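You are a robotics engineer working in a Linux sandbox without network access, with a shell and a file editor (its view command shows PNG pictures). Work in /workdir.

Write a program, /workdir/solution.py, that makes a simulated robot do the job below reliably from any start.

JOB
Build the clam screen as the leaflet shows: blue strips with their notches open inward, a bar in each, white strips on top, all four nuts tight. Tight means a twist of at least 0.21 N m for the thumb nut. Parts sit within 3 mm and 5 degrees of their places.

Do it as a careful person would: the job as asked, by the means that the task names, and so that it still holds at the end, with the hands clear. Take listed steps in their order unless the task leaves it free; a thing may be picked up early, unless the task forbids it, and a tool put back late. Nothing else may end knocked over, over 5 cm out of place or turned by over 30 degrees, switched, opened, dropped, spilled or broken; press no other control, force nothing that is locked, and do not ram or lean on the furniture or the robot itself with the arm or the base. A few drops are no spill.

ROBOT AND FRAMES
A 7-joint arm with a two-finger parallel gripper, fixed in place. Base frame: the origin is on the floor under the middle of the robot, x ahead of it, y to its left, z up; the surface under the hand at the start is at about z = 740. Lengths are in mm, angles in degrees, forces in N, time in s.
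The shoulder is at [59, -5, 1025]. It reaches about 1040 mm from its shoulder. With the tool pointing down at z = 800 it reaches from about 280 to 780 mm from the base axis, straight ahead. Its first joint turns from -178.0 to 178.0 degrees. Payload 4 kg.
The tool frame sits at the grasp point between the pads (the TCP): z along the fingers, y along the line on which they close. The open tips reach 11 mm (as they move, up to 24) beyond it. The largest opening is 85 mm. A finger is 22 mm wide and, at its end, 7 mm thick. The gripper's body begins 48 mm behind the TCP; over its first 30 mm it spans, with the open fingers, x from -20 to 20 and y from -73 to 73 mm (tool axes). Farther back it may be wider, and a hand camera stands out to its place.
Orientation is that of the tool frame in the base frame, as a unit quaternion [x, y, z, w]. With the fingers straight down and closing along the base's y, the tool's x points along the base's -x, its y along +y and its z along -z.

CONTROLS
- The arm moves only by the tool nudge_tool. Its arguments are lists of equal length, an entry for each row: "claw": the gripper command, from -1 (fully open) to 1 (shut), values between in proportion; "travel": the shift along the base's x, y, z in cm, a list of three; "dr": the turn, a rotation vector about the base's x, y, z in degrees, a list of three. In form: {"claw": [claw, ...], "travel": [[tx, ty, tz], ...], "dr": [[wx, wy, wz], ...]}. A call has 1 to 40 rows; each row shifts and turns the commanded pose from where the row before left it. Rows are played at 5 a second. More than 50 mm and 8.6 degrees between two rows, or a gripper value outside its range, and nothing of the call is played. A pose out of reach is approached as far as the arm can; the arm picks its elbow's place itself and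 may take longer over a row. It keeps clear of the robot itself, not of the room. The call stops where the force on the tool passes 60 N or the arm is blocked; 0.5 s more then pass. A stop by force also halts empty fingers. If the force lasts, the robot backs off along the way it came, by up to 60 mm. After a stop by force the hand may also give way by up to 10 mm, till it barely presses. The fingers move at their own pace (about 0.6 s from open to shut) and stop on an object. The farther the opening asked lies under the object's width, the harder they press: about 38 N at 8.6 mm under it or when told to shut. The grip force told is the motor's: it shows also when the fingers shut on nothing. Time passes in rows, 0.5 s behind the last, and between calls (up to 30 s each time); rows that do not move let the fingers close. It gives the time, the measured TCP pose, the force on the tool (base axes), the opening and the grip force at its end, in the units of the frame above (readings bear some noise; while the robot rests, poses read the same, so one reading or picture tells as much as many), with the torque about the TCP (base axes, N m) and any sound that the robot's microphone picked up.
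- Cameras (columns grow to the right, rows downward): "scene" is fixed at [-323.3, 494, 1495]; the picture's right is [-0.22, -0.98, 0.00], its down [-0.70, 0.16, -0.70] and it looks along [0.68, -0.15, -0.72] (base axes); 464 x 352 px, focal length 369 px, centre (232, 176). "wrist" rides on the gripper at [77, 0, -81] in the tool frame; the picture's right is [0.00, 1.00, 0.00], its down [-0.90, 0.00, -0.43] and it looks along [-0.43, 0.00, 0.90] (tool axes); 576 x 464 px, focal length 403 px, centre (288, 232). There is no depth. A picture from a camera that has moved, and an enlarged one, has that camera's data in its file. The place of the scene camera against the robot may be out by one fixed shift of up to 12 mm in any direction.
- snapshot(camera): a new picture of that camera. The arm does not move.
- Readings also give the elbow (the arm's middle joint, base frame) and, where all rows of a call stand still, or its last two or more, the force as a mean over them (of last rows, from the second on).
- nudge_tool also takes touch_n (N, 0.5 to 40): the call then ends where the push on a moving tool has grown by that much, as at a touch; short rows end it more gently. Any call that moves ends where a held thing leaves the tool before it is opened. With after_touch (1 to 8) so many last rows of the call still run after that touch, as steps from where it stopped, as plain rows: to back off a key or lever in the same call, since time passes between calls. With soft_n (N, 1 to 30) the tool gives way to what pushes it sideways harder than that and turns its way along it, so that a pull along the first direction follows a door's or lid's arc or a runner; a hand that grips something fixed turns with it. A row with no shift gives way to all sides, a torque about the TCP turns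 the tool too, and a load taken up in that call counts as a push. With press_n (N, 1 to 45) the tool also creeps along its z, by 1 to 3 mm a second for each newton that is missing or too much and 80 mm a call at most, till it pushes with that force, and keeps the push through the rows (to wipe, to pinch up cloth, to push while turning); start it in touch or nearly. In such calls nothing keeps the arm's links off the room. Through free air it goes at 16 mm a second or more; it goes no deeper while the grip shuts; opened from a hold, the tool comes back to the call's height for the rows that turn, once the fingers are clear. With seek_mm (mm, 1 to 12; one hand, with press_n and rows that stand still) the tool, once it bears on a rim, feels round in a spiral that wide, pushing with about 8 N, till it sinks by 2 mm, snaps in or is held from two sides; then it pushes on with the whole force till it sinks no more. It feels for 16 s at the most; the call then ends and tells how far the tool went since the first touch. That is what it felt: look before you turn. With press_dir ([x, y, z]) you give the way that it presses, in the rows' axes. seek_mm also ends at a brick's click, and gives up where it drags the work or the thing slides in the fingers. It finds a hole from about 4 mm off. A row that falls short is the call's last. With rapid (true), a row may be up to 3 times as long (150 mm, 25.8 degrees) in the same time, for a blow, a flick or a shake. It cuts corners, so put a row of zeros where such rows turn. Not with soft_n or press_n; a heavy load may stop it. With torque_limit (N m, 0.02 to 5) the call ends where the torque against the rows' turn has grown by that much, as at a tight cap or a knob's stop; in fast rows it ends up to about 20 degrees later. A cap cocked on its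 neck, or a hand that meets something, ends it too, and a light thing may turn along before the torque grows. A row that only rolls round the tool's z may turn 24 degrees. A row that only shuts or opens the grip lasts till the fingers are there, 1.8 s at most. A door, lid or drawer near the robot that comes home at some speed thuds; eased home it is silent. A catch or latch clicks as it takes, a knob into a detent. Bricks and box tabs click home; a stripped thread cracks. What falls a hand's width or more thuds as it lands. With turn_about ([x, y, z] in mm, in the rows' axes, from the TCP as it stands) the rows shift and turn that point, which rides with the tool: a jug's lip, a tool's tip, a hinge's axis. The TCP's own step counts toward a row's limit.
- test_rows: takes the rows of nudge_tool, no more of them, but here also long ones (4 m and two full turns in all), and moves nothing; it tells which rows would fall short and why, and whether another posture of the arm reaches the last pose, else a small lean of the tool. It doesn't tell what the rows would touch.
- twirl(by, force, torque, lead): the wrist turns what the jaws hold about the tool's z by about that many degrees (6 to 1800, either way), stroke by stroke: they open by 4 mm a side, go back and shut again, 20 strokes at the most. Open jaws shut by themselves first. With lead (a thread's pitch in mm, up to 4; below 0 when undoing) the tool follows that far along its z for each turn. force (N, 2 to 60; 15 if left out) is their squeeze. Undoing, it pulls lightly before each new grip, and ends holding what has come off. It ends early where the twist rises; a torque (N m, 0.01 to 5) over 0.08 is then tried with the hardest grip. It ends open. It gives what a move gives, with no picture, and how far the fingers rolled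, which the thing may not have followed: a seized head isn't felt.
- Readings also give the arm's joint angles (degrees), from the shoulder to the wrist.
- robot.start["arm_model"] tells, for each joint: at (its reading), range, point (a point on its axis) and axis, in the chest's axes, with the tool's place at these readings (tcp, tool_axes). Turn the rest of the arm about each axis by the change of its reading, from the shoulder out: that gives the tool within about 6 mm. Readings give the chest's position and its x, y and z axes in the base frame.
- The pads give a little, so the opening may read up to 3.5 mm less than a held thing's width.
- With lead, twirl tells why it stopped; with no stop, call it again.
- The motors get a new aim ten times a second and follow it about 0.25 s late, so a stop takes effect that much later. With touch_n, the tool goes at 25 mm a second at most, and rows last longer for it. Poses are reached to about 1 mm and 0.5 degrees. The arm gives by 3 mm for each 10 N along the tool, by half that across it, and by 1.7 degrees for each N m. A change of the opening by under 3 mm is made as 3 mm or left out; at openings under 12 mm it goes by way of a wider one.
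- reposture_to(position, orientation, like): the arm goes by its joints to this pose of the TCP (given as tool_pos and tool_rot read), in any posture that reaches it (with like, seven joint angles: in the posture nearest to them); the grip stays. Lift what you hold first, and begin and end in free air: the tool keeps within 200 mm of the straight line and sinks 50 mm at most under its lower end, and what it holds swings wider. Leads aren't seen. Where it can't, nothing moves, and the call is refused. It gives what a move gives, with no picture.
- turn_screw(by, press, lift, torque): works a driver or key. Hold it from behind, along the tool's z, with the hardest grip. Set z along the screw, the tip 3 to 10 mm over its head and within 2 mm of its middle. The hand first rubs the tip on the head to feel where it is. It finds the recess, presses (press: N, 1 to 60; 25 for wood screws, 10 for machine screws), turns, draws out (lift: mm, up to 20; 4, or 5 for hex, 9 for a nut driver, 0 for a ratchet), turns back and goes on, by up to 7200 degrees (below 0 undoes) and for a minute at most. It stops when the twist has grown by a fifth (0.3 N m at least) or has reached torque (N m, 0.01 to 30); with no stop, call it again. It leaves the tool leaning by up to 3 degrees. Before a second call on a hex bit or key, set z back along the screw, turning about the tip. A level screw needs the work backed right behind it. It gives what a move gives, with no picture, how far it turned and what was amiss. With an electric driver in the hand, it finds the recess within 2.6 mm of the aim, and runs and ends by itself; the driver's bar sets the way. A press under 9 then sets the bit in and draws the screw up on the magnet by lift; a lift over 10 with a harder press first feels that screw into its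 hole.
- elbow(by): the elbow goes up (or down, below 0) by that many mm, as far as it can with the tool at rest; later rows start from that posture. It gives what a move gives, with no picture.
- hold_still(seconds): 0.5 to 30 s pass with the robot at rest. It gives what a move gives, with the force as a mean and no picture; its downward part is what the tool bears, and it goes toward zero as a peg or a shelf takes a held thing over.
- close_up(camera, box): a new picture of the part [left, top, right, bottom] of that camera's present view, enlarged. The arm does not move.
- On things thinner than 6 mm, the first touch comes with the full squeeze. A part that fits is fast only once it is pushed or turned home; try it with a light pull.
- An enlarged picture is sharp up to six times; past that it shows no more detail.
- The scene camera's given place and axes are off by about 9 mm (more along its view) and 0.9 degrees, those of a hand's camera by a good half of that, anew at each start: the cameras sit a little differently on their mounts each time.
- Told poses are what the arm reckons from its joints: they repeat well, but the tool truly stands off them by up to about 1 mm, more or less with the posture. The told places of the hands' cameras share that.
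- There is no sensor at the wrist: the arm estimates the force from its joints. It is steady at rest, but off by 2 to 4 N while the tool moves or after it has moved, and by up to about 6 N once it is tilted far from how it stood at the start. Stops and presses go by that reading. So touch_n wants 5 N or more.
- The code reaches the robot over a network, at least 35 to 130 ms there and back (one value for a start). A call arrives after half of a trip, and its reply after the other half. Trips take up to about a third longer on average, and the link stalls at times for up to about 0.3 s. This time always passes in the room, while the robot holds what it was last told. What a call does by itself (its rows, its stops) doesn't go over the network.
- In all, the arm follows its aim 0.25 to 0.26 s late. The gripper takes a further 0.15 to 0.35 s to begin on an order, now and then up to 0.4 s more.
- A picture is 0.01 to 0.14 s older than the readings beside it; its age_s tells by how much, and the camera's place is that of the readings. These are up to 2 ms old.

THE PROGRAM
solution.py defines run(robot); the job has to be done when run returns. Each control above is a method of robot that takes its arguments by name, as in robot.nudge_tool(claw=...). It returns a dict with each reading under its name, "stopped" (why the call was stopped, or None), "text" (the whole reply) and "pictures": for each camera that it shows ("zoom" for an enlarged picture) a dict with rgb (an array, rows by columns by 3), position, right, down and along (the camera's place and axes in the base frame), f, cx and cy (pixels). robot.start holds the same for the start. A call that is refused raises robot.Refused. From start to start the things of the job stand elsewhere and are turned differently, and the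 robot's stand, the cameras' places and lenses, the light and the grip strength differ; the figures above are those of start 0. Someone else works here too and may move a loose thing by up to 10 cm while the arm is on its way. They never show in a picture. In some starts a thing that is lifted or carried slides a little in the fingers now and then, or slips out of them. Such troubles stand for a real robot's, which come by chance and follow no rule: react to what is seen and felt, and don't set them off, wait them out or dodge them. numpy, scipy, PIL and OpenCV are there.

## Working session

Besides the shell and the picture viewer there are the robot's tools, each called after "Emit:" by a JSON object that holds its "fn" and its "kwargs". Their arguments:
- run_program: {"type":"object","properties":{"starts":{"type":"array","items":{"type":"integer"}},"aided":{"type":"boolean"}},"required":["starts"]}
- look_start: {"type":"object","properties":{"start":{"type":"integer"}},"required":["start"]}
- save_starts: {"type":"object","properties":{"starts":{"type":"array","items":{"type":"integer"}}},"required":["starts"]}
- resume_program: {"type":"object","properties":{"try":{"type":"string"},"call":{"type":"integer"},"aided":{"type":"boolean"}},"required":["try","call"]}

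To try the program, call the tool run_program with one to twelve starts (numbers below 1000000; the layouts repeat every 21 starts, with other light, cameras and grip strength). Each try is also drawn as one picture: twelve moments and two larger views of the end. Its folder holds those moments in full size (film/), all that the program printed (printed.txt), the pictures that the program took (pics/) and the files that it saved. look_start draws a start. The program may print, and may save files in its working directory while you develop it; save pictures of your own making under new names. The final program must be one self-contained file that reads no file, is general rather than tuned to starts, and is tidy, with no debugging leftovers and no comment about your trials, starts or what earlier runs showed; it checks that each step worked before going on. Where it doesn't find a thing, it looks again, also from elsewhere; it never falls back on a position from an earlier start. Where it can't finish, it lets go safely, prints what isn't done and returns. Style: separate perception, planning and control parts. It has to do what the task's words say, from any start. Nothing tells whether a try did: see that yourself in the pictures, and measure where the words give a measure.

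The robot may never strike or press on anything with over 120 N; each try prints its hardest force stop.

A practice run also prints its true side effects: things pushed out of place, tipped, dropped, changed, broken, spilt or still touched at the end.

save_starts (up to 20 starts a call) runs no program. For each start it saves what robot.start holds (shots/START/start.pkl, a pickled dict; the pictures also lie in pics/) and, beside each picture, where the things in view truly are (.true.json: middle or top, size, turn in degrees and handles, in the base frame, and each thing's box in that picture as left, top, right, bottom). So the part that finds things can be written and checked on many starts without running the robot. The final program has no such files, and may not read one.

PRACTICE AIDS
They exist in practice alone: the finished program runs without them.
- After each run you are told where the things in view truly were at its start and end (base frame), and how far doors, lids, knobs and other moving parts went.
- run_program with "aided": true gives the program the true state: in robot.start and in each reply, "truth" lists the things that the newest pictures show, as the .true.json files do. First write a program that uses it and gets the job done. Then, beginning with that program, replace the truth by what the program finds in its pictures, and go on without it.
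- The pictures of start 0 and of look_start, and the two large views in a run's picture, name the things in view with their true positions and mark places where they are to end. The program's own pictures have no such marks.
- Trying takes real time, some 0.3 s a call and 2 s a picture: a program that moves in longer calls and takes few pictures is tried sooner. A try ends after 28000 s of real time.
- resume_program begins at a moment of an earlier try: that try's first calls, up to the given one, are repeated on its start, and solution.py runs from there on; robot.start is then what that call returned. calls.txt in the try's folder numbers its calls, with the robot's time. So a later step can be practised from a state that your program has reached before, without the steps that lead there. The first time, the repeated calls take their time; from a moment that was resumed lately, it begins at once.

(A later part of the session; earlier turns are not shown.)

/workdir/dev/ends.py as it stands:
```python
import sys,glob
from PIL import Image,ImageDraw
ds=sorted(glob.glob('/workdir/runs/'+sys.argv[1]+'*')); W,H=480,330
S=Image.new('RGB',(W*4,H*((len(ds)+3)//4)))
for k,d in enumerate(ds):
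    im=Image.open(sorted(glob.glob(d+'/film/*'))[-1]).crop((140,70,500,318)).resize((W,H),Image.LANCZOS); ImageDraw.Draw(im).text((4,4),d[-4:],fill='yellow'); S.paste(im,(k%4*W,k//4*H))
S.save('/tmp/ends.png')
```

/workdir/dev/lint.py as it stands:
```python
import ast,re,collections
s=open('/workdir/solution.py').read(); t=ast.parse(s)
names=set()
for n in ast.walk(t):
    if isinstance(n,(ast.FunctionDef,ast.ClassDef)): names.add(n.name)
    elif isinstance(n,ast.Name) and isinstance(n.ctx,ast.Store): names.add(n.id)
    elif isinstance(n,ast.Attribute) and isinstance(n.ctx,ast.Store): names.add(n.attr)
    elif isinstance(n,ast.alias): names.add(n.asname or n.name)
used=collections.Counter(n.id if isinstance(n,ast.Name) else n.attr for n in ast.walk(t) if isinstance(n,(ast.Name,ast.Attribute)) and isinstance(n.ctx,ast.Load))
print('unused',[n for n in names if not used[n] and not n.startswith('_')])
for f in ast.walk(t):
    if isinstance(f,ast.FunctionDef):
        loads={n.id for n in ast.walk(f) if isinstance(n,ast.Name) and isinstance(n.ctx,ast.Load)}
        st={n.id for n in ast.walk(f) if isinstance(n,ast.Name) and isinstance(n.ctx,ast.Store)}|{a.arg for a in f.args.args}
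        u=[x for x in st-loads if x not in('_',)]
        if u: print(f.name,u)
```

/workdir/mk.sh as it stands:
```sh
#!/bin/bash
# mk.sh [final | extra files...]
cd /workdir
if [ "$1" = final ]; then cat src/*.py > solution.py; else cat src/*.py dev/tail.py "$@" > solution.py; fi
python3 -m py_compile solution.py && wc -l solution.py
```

```bash
cd /workdir && ./mk.sh final && python3 dev/lint.py; awk 'length>120' solution.py | head; wc -l solution.py; diff solution.py dev/keep/final_053.py
```

```text
2280 solution.py
unused ['run']
excess ['self']
2280 solution.py
929c929
<         tools, tones, pose = [view.tool for view in views], [view.tones["steel"] for view in views], frame
---
>         tools, pose = [view.tool for view in views], frame
932c932
<             traces = [Trace(view, tone, pose, FRAME_EDGES[::2], r) for view, tone, r in zip(views, tones, pixels)]
---
>             traces = [Trace(view, view.tones["steel"], pose, FRAME_EDGES[::2], r) for view, r in zip(views, pixels)]
1098,1103d1097
< def squared(kind, pick):
<     """The tool in a part's axes, once the pads of a rolled hand have turned the part square to themselves."""
<     axis = Pose(SIZE[kind][2] / 2 * UP)
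<     return axis @ Pose(R=euler("x", -hand_angles(pick)[2])) @ axis.inverse @ pick
< 
< 
1313c1307
<         """Poses that show the frame's corners from close by; the handiest with the hand turned different ways."""
---
>         """Poses that show the frame's nearest corners from close by, with the hand turned different ways."""
1315,1319c1309,1311
<         handiest = min(corners, key=lambda point: abs(span(point, self.reach.shoulder) - 470))
<         ways = ((0, 220, 15), (-100, 190, 10), (-100, 135, 0), (100, 135, 0), (100, 190, 10))
<         others = sorted(corners, key=lambda point: span(point, handiest))[1:]
<         looks, poses = [(handiest, *way) for way in ways] + [(corner, 0, 180, 15) for corner in others], []
<         for corner, twist, distance, pitch in looks:
---
>         corner = min(corners, key=lambda point: abs(span(point, self.reach.shoulder) - 470))
>         poses = []
>         for twist, distance, pitch in ((0, 220, 15), (-100, 190, 10), (-100, 135, 0), (100, 135, 0), (100, 190, 10)):
1393c1385
<                         return part, Grasp(turned, sight, pick, squared(kind, pick), opening, way)
---
>                         return part, Grasp(turned, sight, pick, self.tool_on(part, pitch, 0, opening), opening, way)
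1809c1801
<             reaches = (14, 8, 4, 2, 1) if len(views) < 4 else (8, 4, 2, 1)
---
>             reaches = (14, 8, 4, 2, 1) if len(views) < 4 else (4, 2, 1)
2086,2087c2078,2079
<         """Measures the held part and the frame in one picture; at every other attempt from a little higher."""
<         self.travel(self.tool_for(beside(self.seat)).moved(10 * (self.attempt % 2) * UP))
---
>         """Measures the held part and the frame in one picture."""
>         self.travel(self.tool_for(beside(self.seat)))
```

Emit:
{"fn": "run_program", "kwargs": {"starts": [8005,8006,8007,8011,8019,8001,8002,8003,8010,8020]}}

```text
start 8005: the program ran to its end; ended at 1464 s after 479 calls; force stops 0; side effects: none; picture: runs/056_start8005/film.png
truly, at the start (base frame, mm): screen frame middle [452.0, 437.0, 769.0], turned -45.0 degrees; steel bar middle [199.0, 780.0, 750.0], turned -62.0 degrees; steel bar middle [211.0, 752.0, 750.0], turned -62.0 degrees; steel bar middle [226.0, 727.0, 750.0], turned -62.0 degrees; steel bar middle [243.0, 702.0, 750.0], turned -62.0 degrees; steel bar middle [258.0, 676.0, 750.0], turned -62.0 degrees; steel bar middle [270.0, 648.0, 750.0], turned -62.0 degrees; steel bar middle [282.0, 620.0, 750.0], turned -62.0 degrees; steel bar middle [297.0, 595.0, 750.0], turned -62.0 degrees; notched strip middle [639.0, 258.0, 748.0], turned 49.0 degrees; clamp strip middle [701.0, 171.0, 745.0], turned 46.0 degrees; notched strip middle [662.0, 194.0, 748.0], turned 44.0 degrees; clamp strip middle [763.0, 100.0, 745.0], turned 52.0 degrees; thumb nut middle [290.0, 353.0, 748.0], turned -142.0 degrees; thumb nut middle [205.0, 468.0, 748.0], turned 107.0 degrees; thumb nut middle [436.0, 202.0, 748.0],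 turned 89.0 degrees
truly, at the end (base frame, mm): screen frame middle [449.0, 437.0, 769.0], turned -44.0 degrees; steel bar middle [372.0, 513.0, 770.0], turned 136.0 degrees; steel bar middle [394.0, 491.0, 770.0], turned -45.0 degrees; steel bar middle [416.0, 470.0, 770.0], turned 135.0 degrees; steel bar middle [438.0, 448.0, 770.0], turned 136.0 degrees; steel bar middle [460.0, 427.0, 770.0], turned -44.0 degrees; steel bar middle [482.0, 404.0, 770.0], turned 136.0 degrees; steel bar middle [526.0, 361.0, 770.0], turned -44.0 degrees; steel bar middle [504.0, 383.0, 770.0], turned -44.0 degrees; notched strip middle [389.0, 376.0, 768.0], turned 136.0 degrees; clamp strip middle [508.0, 498.0, 780.0], turned 136.0 degrees; notched strip middle [508.0, 498.0, 768.0], turned -44.0 degrees; clamp strip middle [390.0, 377.0, 780.0], turned -44.0 degrees; thumb nut middle [492.0, 276.0, 794.0], turned -176.0 degrees; thumb nut middle [287.0, 476.0, 794.0], turned 108.0 degrees; thumb nut middle [406.0, 598.0, 794.0], turned 89.0 degrees
Trying again with 16 parts to go: the blue strip's edges don't fit.
Trying again with 16 parts to go: the blue strip's edges don't fit.

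start 8006: the program ran to its end; ended at 1502 s after 485 calls; force stops 0; side effects: none; picture: runs/056_start8006/film.png
truly, at the start (base frame, mm): screen frame middle [421.0, 483.0, 769.0], turned -35.0 degrees; steel bar middle [37.0, 735.0, 750.0], turned -16.0 degrees; steel bar middle [65.0, 724.0, 750.0], turned -16.0 degrees; steel bar middle [94.0, 717.0, 750.0], turned -16.0 degrees; steel bar middle [124.0, 712.0, 750.0], turned -16.0 degrees; steel bar middle [153.0, 704.0, 750.0], turned -16.0 degrees; steel bar middle [181.0, 693.0, 750.0], turned -16.0 degrees; steel bar middle [209.0, 682.0, 750.0], turned -16.0 degrees; steel bar middle [238.0, 676.0, 750.0], turned -16.0 degrees; notched strip middle [527.0, 264.0, 748.0], turned 46.0 degrees; clamp strip middle [594.0, 177.0, 745.0], turned 44.0 degrees; notched strip middle [541.0, 204.0, 748.0], turned 43.0 degrees; clamp strip middle [660.0, 57.0, 745.0], turned -116.0 degrees; thumb nut middle [351.0, 260.0, 748.0], turned 152.0 degrees; thumb nut middle [251.0, 303.0, 748.0], turned 0.0 degrees; thumb nut middle [340.0, 334.0, 748.0], turned -124.0 degrees
truly, at the end (base frame, mm): screen frame middle [417.0, 483.0, 769.0], turned -36.0 degrees; steel bar middle [354.0, 527.0, 770.0], turned -36.0 degrees; steel bar middle [330.0, 546.0, 770.0], turned -36.0 degrees; steel bar middle [380.0, 510.0, 770.0], turned -36.0 degrees; steel bar middle [405.0, 491.0, 770.0], turned -36.0 degrees; steel bar middle [430.0, 473.0, 770.0], turned -36.0 degrees; steel bar middle [455.0, 454.0, 770.0], turned -36.0 degrees; steel bar middle [480.0, 436.0, 770.0], turned -36.0 degrees; steel bar middle [506.0, 419.0, 770.0], turned -36.0 degrees; notched strip middle [367.0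, 413.0, 768.0], turned 144.0 degrees; clamp strip middle [367.0, 413.0, 780.0], turned -36.0 degrees; notched strip middle [468.0, 551.0, 768.0], turned -36.0 degrees; clamp strip middle [466.0, 551.0, 780.0], turned -36.0 degrees; thumb nut middle [583.0, 467.0, 794.0], turned 31.0 degrees; thumb nut middle [352.0, 636.0, 794.0], turned 102.0 degrees; thumb nut middle [251.0, 498.0, 794.0], turned -158.0 degrees
Trying again with 15 parts to go: no blue strip where it should be.

start 8007: the program ran to its end; ended at 1473 s after 479 calls; force stops 0; side effects: none; picture: runs/056_start8007/film.png
truly, at the start (base frame, mm): screen frame middle [613.0, 460.0, 769.0], turned -60.0 degrees; steel bar middle [198.0, 666.0, 750.0], turned -28.0 degrees; steel bar middle [223.0, 650.0, 750.0], turned -28.0 degrees; steel bar middle [251.0, 637.0, 750.0], turned -28.0 degrees; steel bar middle [279.0, 626.0, 750.0], turned -28.0 degrees; steel bar middle [306.0, 613.0, 750.0], turned -28.0 degrees; steel bar middle [331.0, 597.0, 750.0], turned -28.0 degrees; steel bar middle [356.0, 581.0, 750.0], turned -28.0 degrees; steel bar middle [384.0, 568.0, 750.0], turned -28.0 degrees; notched strip middle [727.0, 266.0, 748.0], turned 46.0 degrees; clamp strip middle [874.0, 230.0, 745.0], turned 45.0 degrees; notched strip middle [837.0, 259.0, 748.0], turned -135.0 degrees; clamp strip middle [899.0, 156.0, 745.0], turned 41.0 degrees; thumb nut middle [482.0, 321.0, 748.0], turned -93.0 degrees; thumb nut middle [558.0, 264.0, 748.0], turned -56.0 degrees; thumb nut middle [556.0, 184.0, 748.0], turned 130.0 degrees
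truly, at the end (base frame, mm): screen frame middle [526.0, 357.0, 769.0], turned -46.0 degrees; steel bar middle [450.0, 435.0, 770.0], turned -46.0 degrees; steel bar middle [536.0, 346.0, 770.0], turned -45.0 degrees; steel bar middle [558.0, 324.0, 770.0], turned -45.0 degrees; steel bar middle [580.0, 303.0, 770.0], turned -45.0 degrees; steel bar middle [515.0, 368.0, 770.0], turned -45.0 degrees; steel bar middle [472.0, 412.0, 770.0], turned -46.0 degrees; steel bar middle [494.0, 391.0, 770.0], turned -46.0 degrees; steel bar middle [602.0, 281.0, 770.0], turned -45.0 degrees; notched strip middle [465.0, 297.0, 768.0], turned 134.0 degrees; clamp strip middle [466.0, 298.0, 780.0], turned 134.0 degrees; notched strip middle [587.0, 417.0, 768.0], turned -45.0 degrees; clamp strip middle [586.0, 417.0, 780.0], turned -46.0 degrees; thumb nut middle [687.0, 315.0, 794.0], turned -113.0 degrees; thumb nut middle [486.0, 519.0, 794.0], turned -44.0 degrees; thumb nut middle [566.0, 196.0, 794.0], turned 95.0 degrees

start 8011: the program ran to its end; ended at 1468 s after 494 calls; force stops 0; side effects: none; picture: runs/056_start8011/film.png
truly, at the start (base frame, mm): screen frame middle [388.0, 371.0, 769.0], turned -47.0 degrees; steel bar middle [83.0, 682.0, 750.0], turned -23.0 degrees; steel bar middle [109.0, 668.0, 750.0], turned -23.0 degrees; steel bar middle [137.0, 657.0, 750.0], turned -23.0 degrees; steel bar middle [166.0, 648.0, 750.0], turned -23.0 degrees; steel bar middle [194.0, 637.0, 750.0], turned -23.0 degrees; steel bar middle [220.0, 622.0, 750.0], turned -23.0 degrees; steel bar middle [247.0, 608.0, 750.0], turned -23.0 degrees; steel bar middle [275.0, 598.0, 750.0], turned -23.0 degrees; notched strip middle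 [499.0, 195.0, 748.0], turned 47.0 degrees; clamp strip middle [572.0, 97.0, 745.0], turned 38.0 degrees; notched strip middle [509.0, 133.0, 748.0], turned 47.0 degrees; clamp strip middle [725.0, 31.0, 745.0], turned 57.0 degrees; thumb nut middle [212.0, 329.0, 748.0], turned -146.0 degrees; thumb nut middle [151.0, 440.0, 748.0], turned 177.0 degrees; thumb nut middle [348.0, 206.0, 748.0], turned 77.0 degrees
truly, at the end (base frame, mm): screen frame middle [387.0, 372.0, 769.0], turned -46.0 degrees; steel bar middle [312.0, 451.0, 770.0], turned -46.0 degrees; steel bar middle [334.0, 428.0, 770.0], turned -46.0 degrees; steel bar middle [354.0, 405.0, 770.0], turned -46.0 degrees; steel bar middle [419.0, 339.0, 770.0], turned -46.0 degrees; steel bar middle [376.0, 384.0, 770.0], turned -46.0 degrees; steel bar middle [397.0, 361.0, 770.0], turned -46.0 degrees; steel bar middle [440.0, 316.0, 770.0], turned -46.0 degrees; steel bar middle [461.0, 294.0, 770.0], turned -46.0 degrees; notched strip middle [449.0, 431.0, 768.0], turned -46.0 degrees; clamp strip middle [325.0, 313.0, 780.0], turned 134.0 degrees; notched strip middle [325.0, 313.0, 768.0], turned 134.0 degrees; clamp strip middle [448.0, 432.0, 780.0], turned -46.0 degrees; thumb nut middle [547.0, 328.0, 794.0], turned -180.0 degrees; thumb nut middle [227.0, 417.0, 794.0], turned 135.0 degrees; thumb nut middle [424.0, 210.0, 794.0], turned 69.0 degrees
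Trying again with 16 parts to go: the blue strip's edges don't fit.
Trying again with 16 parts to go: the blue strip's edges don't fit.

start 8019: the program ran to its end; ended at 1422 s after 443 calls; force stops 0; side effects: none; picture: runs/056_start8019/film.png
truly, at the start (base frame, mm): screen frame middle [492.0, 95.0, 769.0], turned -94.0 degrees; steel bar middle [654.0, 516.0, 750.0], turned -103.0 degrees; steel bar middle [645.0, 487.0, 750.0], turned -103.0 degrees; steel bar middle [639.0, 457.0, 750.0], turned -103.0 degrees; steel bar middle [636.0, 427.0, 750.0], turned -103.0 degrees; steel bar middle [631.0, 398.0, 750.0], turned -103.0 degrees; steel bar middle [621.0, 369.0, 750.0], turned -103.0 degrees; steel bar middle [612.0, 340.0, 750.0], turned -103.0 degrees; steel bar middle [607.0, 311.0, 750.0], turned -103.0 degrees; notched strip middle [471.0, -124.0, 748.0], turned 2.0 degrees; clamp strip middle [585.0, -276.0, 745.0], turned -6.0 degrees; notched strip middle [554.0, -176.0, 748.0], turned 2.0 degrees; clamp strip middle [653.0, -390.0, 745.0], turned -158.0 degrees; thumb nut middle [454.0, 345.0, 748.0], turned -13.0 degrees; thumb nut middle [337.0, 101.0, 748.0], turned -58.0 degrees; thumb nut middle [313.0, 157.0, 748.0], turned -127.0 degrees
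truly, at the end (base frame, mm): screen frame middle [491.0, 95.0, 769.0], turned -94.0 degrees; steel bar middle [498.0, 203.0, 770.0], turned 86.0 degrees; steel bar middle [496.0, 172.0, 770.0], turned 86.0 degrees; steel bar middle [494.0, 141.0, 770.0], turned 86.0 degrees; steel bar middle [493.0, 110.0, 770.0], turned 86.0 degrees; steel bar middle [490.0, 80.0, 770.0], turned 86.0 degrees; steel bar middle [488.0, 49.0, 770.0], turned -94.0 degrees; steel bar middle [486.0, 18.0, 770.0], turned -94.0 degrees; steel bar middle [484.0, -13.0, 770.0], turned -94.0 degrees; notched strip middle [406.0, 100.0, 768.0], turned 86.0 degrees; clamp strip middle [407.0, 101.0, 780.0], turned 86.0 degrees; notched strip middle [577.0, 89.0, 768.0], turned -94.0 degrees; clamp strip middle [575.0, 89.0, 780.0], turned 86.0 degrees; thumb nut middle [416.0, 243.0, 794.0], turned -45.0 degrees; thumb nut middle [397.0, -42.0, 794.0], turned -113.0 degrees; thumb nut middle [566.0, -54.0, 794.0], turned 179.0 degrees

start 8001: the program ran to its end; ended at 1457 s after 477 calls; force stops 0; side effects: none; picture: runs/056_start8001/film.png
truly, at the start (base frame, mm): screen frame middle [434.0, 371.0, 769.0], turned -48.0 degrees; steel bar middle [112.0, 705.0, 750.0], turned -34.0 degrees; steel bar middle [135.0, 685.0, 750.0], turned -34.0 degrees; steel bar middle [161.0, 669.0, 750.0], turned -34.0 degrees; steel bar middle [187.0, 656.0, 750.0], turned -34.0 degrees; steel bar middle [213.0, 639.0, 750.0], turned -34.0 degrees; steel bar middle [236.0, 620.0, 750.0], turned -34.0 degrees; steel bar middle [259.0, 601.0, 750.0], turned -34.0 degrees; steel bar middle [285.0, 585.0, 750.0], turned -34.0 degrees; notched strip middle [618.0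, 240.0, 748.0], turned 43.0 degrees; clamp strip middle [831.0, 216.0, 745.0], turned -130.0 degrees; notched strip middle [660.0, 154.0, 748.0], turned 51.0 degrees; clamp strip middle [760.0, -23.0, 745.0], turned 24.0 degrees; thumb nut middle [297.0, 253.0, 748.0], turned -73.0 degrees; thumb nut middle [352.0, 211.0, 748.0], turned 87.0 degrees; thumb nut middle [147.0, 496.0, 748.0], turned -32.0 degrees
truly, at the end (base frame, mm): screen frame middle [434.0, 371.0, 769.0], turned -47.0 degrees; steel bar middle [381.0, 428.0, 770.0], turned -47.0 degrees; steel bar middle [361.0, 451.0, 770.0], turned -47.0 degrees; steel bar middle [402.0, 405.0, 770.0], turned -47.0 degrees; steel bar middle [465.0, 337.0, 770.0], turned -47.0 degrees; steel bar middle [487.0, 315.0, 770.0], turned -47.0 degrees; steel bar middle [444.0, 359.0, 770.0], turned -47.0 degrees; steel bar middle [423.0, 382.0, 770.0], turned -47.0 degrees; steel bar middle [507.0, 291.0, 770.0], turned -47.0 degrees; notched strip middle [371.0, 313.0, 768.0], turned 133.0 degrees; clamp strip middle [496.0, 428.0, 780.0], turned 133.0 degrees; notched strip middle [497.0, 429.0, 768.0], turned -47.0 degrees; clamp strip middle [371.0, 314.0, 780.0], turned -47.0 degrees; thumb nut middle [593.0, 324.0, 794.0], turned -106.0 degrees; thumb nut middle [468.0, 208.0, 794.0], turned 46.0 degrees; thumb nut middle [274.0, 418.0, 794.0], turned -67.0 degrees
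Trying again with 15 parts to go: the part slipped out of the fingers.

start 8002: the program ran to its end; ended at 1470 s after 477 calls; force stops 0; side effects: none; picture: runs/056_start8002/film.png
truly, at the start (base frame, mm): screen frame middle [507.0, 374.0, 769.0], turned -51.0 degrees; steel bar middle [249.0, 734.0, 750.0], turned -70.0 degrees; steel bar middle [256.0, 705.0, 750.0], turned -70.0 degrees; steel bar middle [268.0, 677.0, 750.0], turned -70.0 degrees; steel bar middle [281.0, 650.0, 750.0], turned -70.0 degrees; steel bar middle [292.0, 622.0, 750.0], turned -70.0 degrees; steel bar middle [299.0, 593.0, 750.0], turned -70.0 degrees; steel bar middle [307.0, 564.0, 750.0], turned -70.0 degrees; steel bar middle [319.0, 536.0, 750.0], turned -70.0 degrees; notched strip middle [606.0, 156.0, 748.0], turned 41.0 degrees; clamp strip middle [726.0, 105.0, 745.0], turned 44.0 degrees; notched strip middle [683.0, 154.0, 748.0], turned 47.0 degrees; clamp strip middle [837.0, 57.0, 745.0], turned 47.0 degrees; thumb nut middle [250.0, 437.0, 748.0], turned 81.0 degrees; thumb nut middle [277.0, 313.0, 748.0], turned 28.0 degrees; thumb nut middle [256.0, 367.0, 748.0], turned 106.0 degrees
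truly, at the end (base frame, mm): screen frame middle [506.0, 374.0, 769.0], turned -51.0 degrees; steel bar middle [438.0, 459.0, 770.0], turned 129.0 degrees; steel bar middle [457.0, 435.0, 770.0], turned 129.0 degrees; steel bar middle [477.0, 411.0, 770.0], turned -51.0 degrees; steel bar middle [495.0, 387.0, 770.0], turned 129.0 degrees; steel bar middle [515.0, 363.0, 770.0], turned -51.0 degrees; steel bar middle [553.0, 314.0, 770.0], turned -52.0 degrees; steel bar middle [534.0, 338.0, 770.0], turned -52.0 degrees; steel bar middle [572.0, 289.0, 770.0], turned -51.0 degrees; notched strip middle [439.0, 321.0, 768.0], turned 128.0 degrees; clamp strip middle [439.0, 322.0, 780.0], turned -51.0 degrees; notched strip middle [573.0, 428.0, 768.0], turned -51.0 degrees; clamp strip middle [572.0, 427.0, 780.0], turned -52.0 degrees; thumb nut middle [350.0, 433.0, 794.0], turned 72.0 degrees; thumb nut middle [483.0, 539.0, 794.0], turned -8.0 degrees; thumb nut middle [528.0, 210.0, 794.0], turned 67.0 degrees
Trying again with 6 parts to go: the part slipped out of the fingers.

start 8003: the program ran to its end; ended at 1398 s after 448 calls; force stops 0; side effects: none; picture: runs/056_start8003/film.png
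truly, at the start (base frame, mm): screen frame middle [381.0, 407.0, 769.0], turned -44.0 degrees; steel bar middle [-9.0, 639.0, 750.0], turned -17.0 degrees; steel bar middle [19.0, 627.0, 750.0], turned -17.0 degrees; steel bar middle [48.0, 619.0, 750.0], turned -17.0 degrees; steel bar middle [78.0, 614.0, 750.0], turned -17.0 degrees; steel bar middle [107.0, 606.0, 750.0], turned -17.0 degrees; steel bar middle [134.0, 594.0, 750.0], turned -17.0 degrees; steel bar middle [162.0, 583.0, 750.0], turned -17.0 degrees; steel bar middle [192.0, 575.0, 750.0], turned -17.0 degrees; notched strip middle [507.0, 210.0, 748.0], turned 50.0 degrees; clamp strip middle [653.0, 164.0, 745.0], turned 54.0 degrees; notched strip middle [572.0, 187.0, 748.0], turned 45.0 degrees; clamp strip middle [757.0, 94.0, 745.0], turned -120.0 degrees; thumb nut middle [279.0, 183.0, 748.0], turned 91.0 degrees; thumb nut middle [94.0, 337.0, 748.0], turned -89.0 degrees; thumb nut middle [234.0, 262.0, 748.0], turned 56.0 degrees
truly, at the end (base frame, mm): screen frame middle [381.0, 407.0, 769.0], turned -44.0 degrees; steel bar middle [325.0, 461.0, 770.0], turned -44.0 degrees; steel bar middle [303.0, 483.0, 770.0], turned -44.0 degrees; steel bar middle [370.0, 418.0, 770.0], turned -44.0 degrees; steel bar middle [414.0, 375.0, 770.0], turned -44.0 degrees; steel bar middle [348.0, 440.0, 770.0], turned -44.0 degrees; steel bar middle [436.0, 353.0, 770.0], turned -44.0 degrees; steel bar middle [392.0, 396.0, 770.0], turned -44.0 degrees; steel bar middle [459.0, 332.0, 770.0], turned -44.0 degrees; notched strip middle [321.0, 346.0, 768.0], turned 136.0 degrees; clamp strip middle [322.0, 347.0, 780.0], turned 136.0 degrees; notched strip middle [441.0, 469.0, 768.0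], turned -44.0 degrees; clamp strip middle [440.0, 468.0, 780.0], turned 136.0 degrees; thumb nut middle [543.0, 368.0, 794.0], turned -153.0 degrees; thumb nut middle [424.0, 247.0, 794.0], turned 20.0 degrees; thumb nut middle [219.0, 446.0, 794.0], turned 142.0 degrees

start 8010: the program ran to its end; ended at 1459 s after 483 calls; force stops 0; side effects: none; picture: runs/056_start8010/film.png
truly, at the start (base frame, mm): screen frame middle [439.0, 386.0, 769.0], turned -130.0 degrees; steel bar middle [113.0, 683.0, 750.0], turned -35.0 degrees; steel bar middle [136.0, 663.0, 750.0], turned -35.0 degrees; steel bar middle [161.0, 648.0, 750.0], turned -35.0 degrees; steel bar middle [188.0, 633.0, 750.0], turned -35.0 degrees; steel bar middle [213.0, 617.0, 750.0], turned -35.0 degrees; steel bar middle [236.0, 598.0, 750.0], turned -35.0 degrees; steel bar middle [260.0, 578.0, 750.0], turned -35.0 degrees; steel bar middle [285.0, 563.0, 750.0], turned -35.0 degrees; notched strip middle [603.0, 284.0, 748.0], turned 54.0 degrees; clamp strip middle [660.0, 115.0, 745.0], turned 48.0 degrees; notched strip middle [632.0, 171.0, 748.0], turned 45.0 degrees; clamp strip middle [765.0, 37.0, 745.0], turned -145.0 degrees; thumb nut middle [148.0, 485.0, 748.0], turned -91.0 degrees; thumb nut middle [496.0, 108.0, 748.0], turned -113.0 degrees; thumb nut middle [184.0, 413.0, 748.0], turned -154.0 degrees
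truly, at the end (base frame, mm): screen frame middle [436.0, 388.0, 769.0], turned -129.0 degrees; steel bar middle [505.0, 472.0, 770.0], turned -130.0 degrees; steel bar middle [487.0, 447.0, 770.0], turned -129.0 degrees; steel bar middle [467.0, 424.0, 770.0], turned -130.0 degrees; steel bar middle [447.0, 400.0, 770.0], turned -129.0 degrees; steel bar middle [388.0, 328.0, 770.0], turned -130.0 degrees; steel bar middle [428.0, 376.0, 770.0], turned -129.0 degrees; steel bar middle [368.0, 304.0, 770.0], turned -130.0 degrees; steel bar middle [407.0, 352.0, 770.0], turned -129.0 degrees; notched strip middle [371.0, 442.0, 768.0], turned 51.0 degrees; clamp strip middle [371.0, 442.0, 780.0], turned 51.0 degrees; notched strip middle [503.0, 333.0, 768.0], turned -129.0 degrees; clamp strip middle [502.0, 334.0, 780.0], turned 51.0 degrees; thumb nut middle [280.0, 330.0, 794.0], turned -161.0 degrees; thumb nut middle [461.0, 552.0, 794.0], turned -86.0 degrees; thumb nut middle [412.0, 223.0, 794.0], turned 149.0 degrees
Trying again with 16 parts to go: the blue strip's edges don't fit.
Trying again with 16 parts to go: the blue strip's edges don't fit.

start 8020: the program ran to its end; ended at 1462 s after 475 calls; force stops 0; side effects: none; picture: runs/056_start8020/film.png
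truly, at the start (base frame, mm): screen frame middle [374.0, 489.0, 769.0], turned -135.0 degrees; steel bar middle [95.0, 765.0, 750.0], turned -34.0 degrees; steel bar middle [118.0, 746.0, 750.0], turned -34.0 degrees; steel bar middle [143.0, 730.0, 750.0], turned -34.0 degrees; steel bar middle [170.0, 716.0, 750.0], turned -34.0 degrees; steel bar middle [195.0, 699.0, 750.0], turned -34.0 degrees; steel bar middle [218.0, 680.0, 750.0], turned -34.0 degrees; steel bar middle [242.0, 661.0, 750.0], turned -34.0 degrees; steel bar middle [267.0, 645.0, 750.0], turned -34.0 degrees; notched strip middle [547.0, 215.0, 748.0], turned 45.0 degrees; clamp strip middle [628.0, 155.0, 745.0], turned 40.0 degrees; notched strip middle [591.0, 194.0, 748.0], turned 44.0 degrees; clamp strip middle [763.0, 92.0, 745.0], turned 11.0 degrees; thumb nut middle [493.0, 312.0, 748.0], turned 141.0 degrees; thumb nut middle [309.0, 231.0, 748.0], turned 70.0 degrees; thumb nut middle [435.0, 182.0, 748.0], turned 75.0 degrees
truly, at the end (base frame, mm): screen frame middle [351.0, 459.0, 769.0], turned -136.0 degrees; steel bar middle [428.0, 536.0, 770.0], turned -136.0 degrees; steel bar middle [406.0, 514.0, 770.0], turned -136.0 degrees; steel bar middle [385.0, 492.0, 770.0], turned 44.0 degrees; steel bar middle [362.0, 470.0, 770.0], turned 44.0 degrees; steel bar middle [340.0, 449.0, 770.0], turned 44.0 degrees; steel bar middle [318.0, 428.0, 770.0], turned 44.0 degrees; steel bar middle [295.0, 406.0, 770.0], turned 44.0 degrees; steel bar middle [273.0, 384.0, 770.0], turned 44.0 degrees; notched strip middle [292.0, 521.0, 768.0], turned 44.0 degrees; clamp strip middle [291.0, 520.0, 780.0], turned 44.0 degrees; notched strip middle [411.0, 398.0, 768.0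], turned -136.0 degrees; clamp strip middle [410.0, 398.0, 780.0], turned -136.0 degrees; thumb nut middle [394.0, 620.0, 794.0], turned 169.0 degrees; thumb nut middle [513.0, 498.0, 794.0], turned 128.0 degrees; thumb nut middle [308.0, 299.0, 794.0], turned 62.0 degrees
Trying again with 5 parts to go: the part slipped out of the fingers.
```

```bash
cd /workdir && cp solution.py dev/keep/final_056.py && rm -rf dev/keep/src_056 && cp -r src dev/keep/src_056 && python3 dev/ends.py 056; grep -H "edges don't fit" runs/05[0-6]*/printed.txt | cut -c1-160; grep -n "edges don't fit" src/*.py
```

```text
runs/053_start7001/printed.txt:Trying again with 15 parts to go: the blue strip's edges don't fit.
runs/053_start7007/printed.txt:Trying again with 10 parts to go: the bar's edges don't fit.
runs/056_start8005/printed.txt:Trying again with 16 parts to go: the blue strip's edges don't fit.
runs/056_start8005/printed.txt:Trying again with 16 parts to go: the blue strip's edges don't fit.
runs/056_start8010/printed.txt:Trying again with 16 parts to go: the blue strip's edges don't fit.
runs/056_start8010/printed.txt:Trying again with 16 parts to go: the blue strip's edges don't fit.
runs/056_start8011/printed.txt:Trying again with 16 parts to go: the blue strip's edges don't fit.
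runs/056_start8011/printed.txt:Trying again with 16 parts to go: the blue strip's edges don't fit.
src/20_gauge.py:130:            raise Trouble(f"the {part.kind} strip's edges don't fit")
src/20_gauge.py:201:            raise Trouble("the bar's edges don't fit")
```

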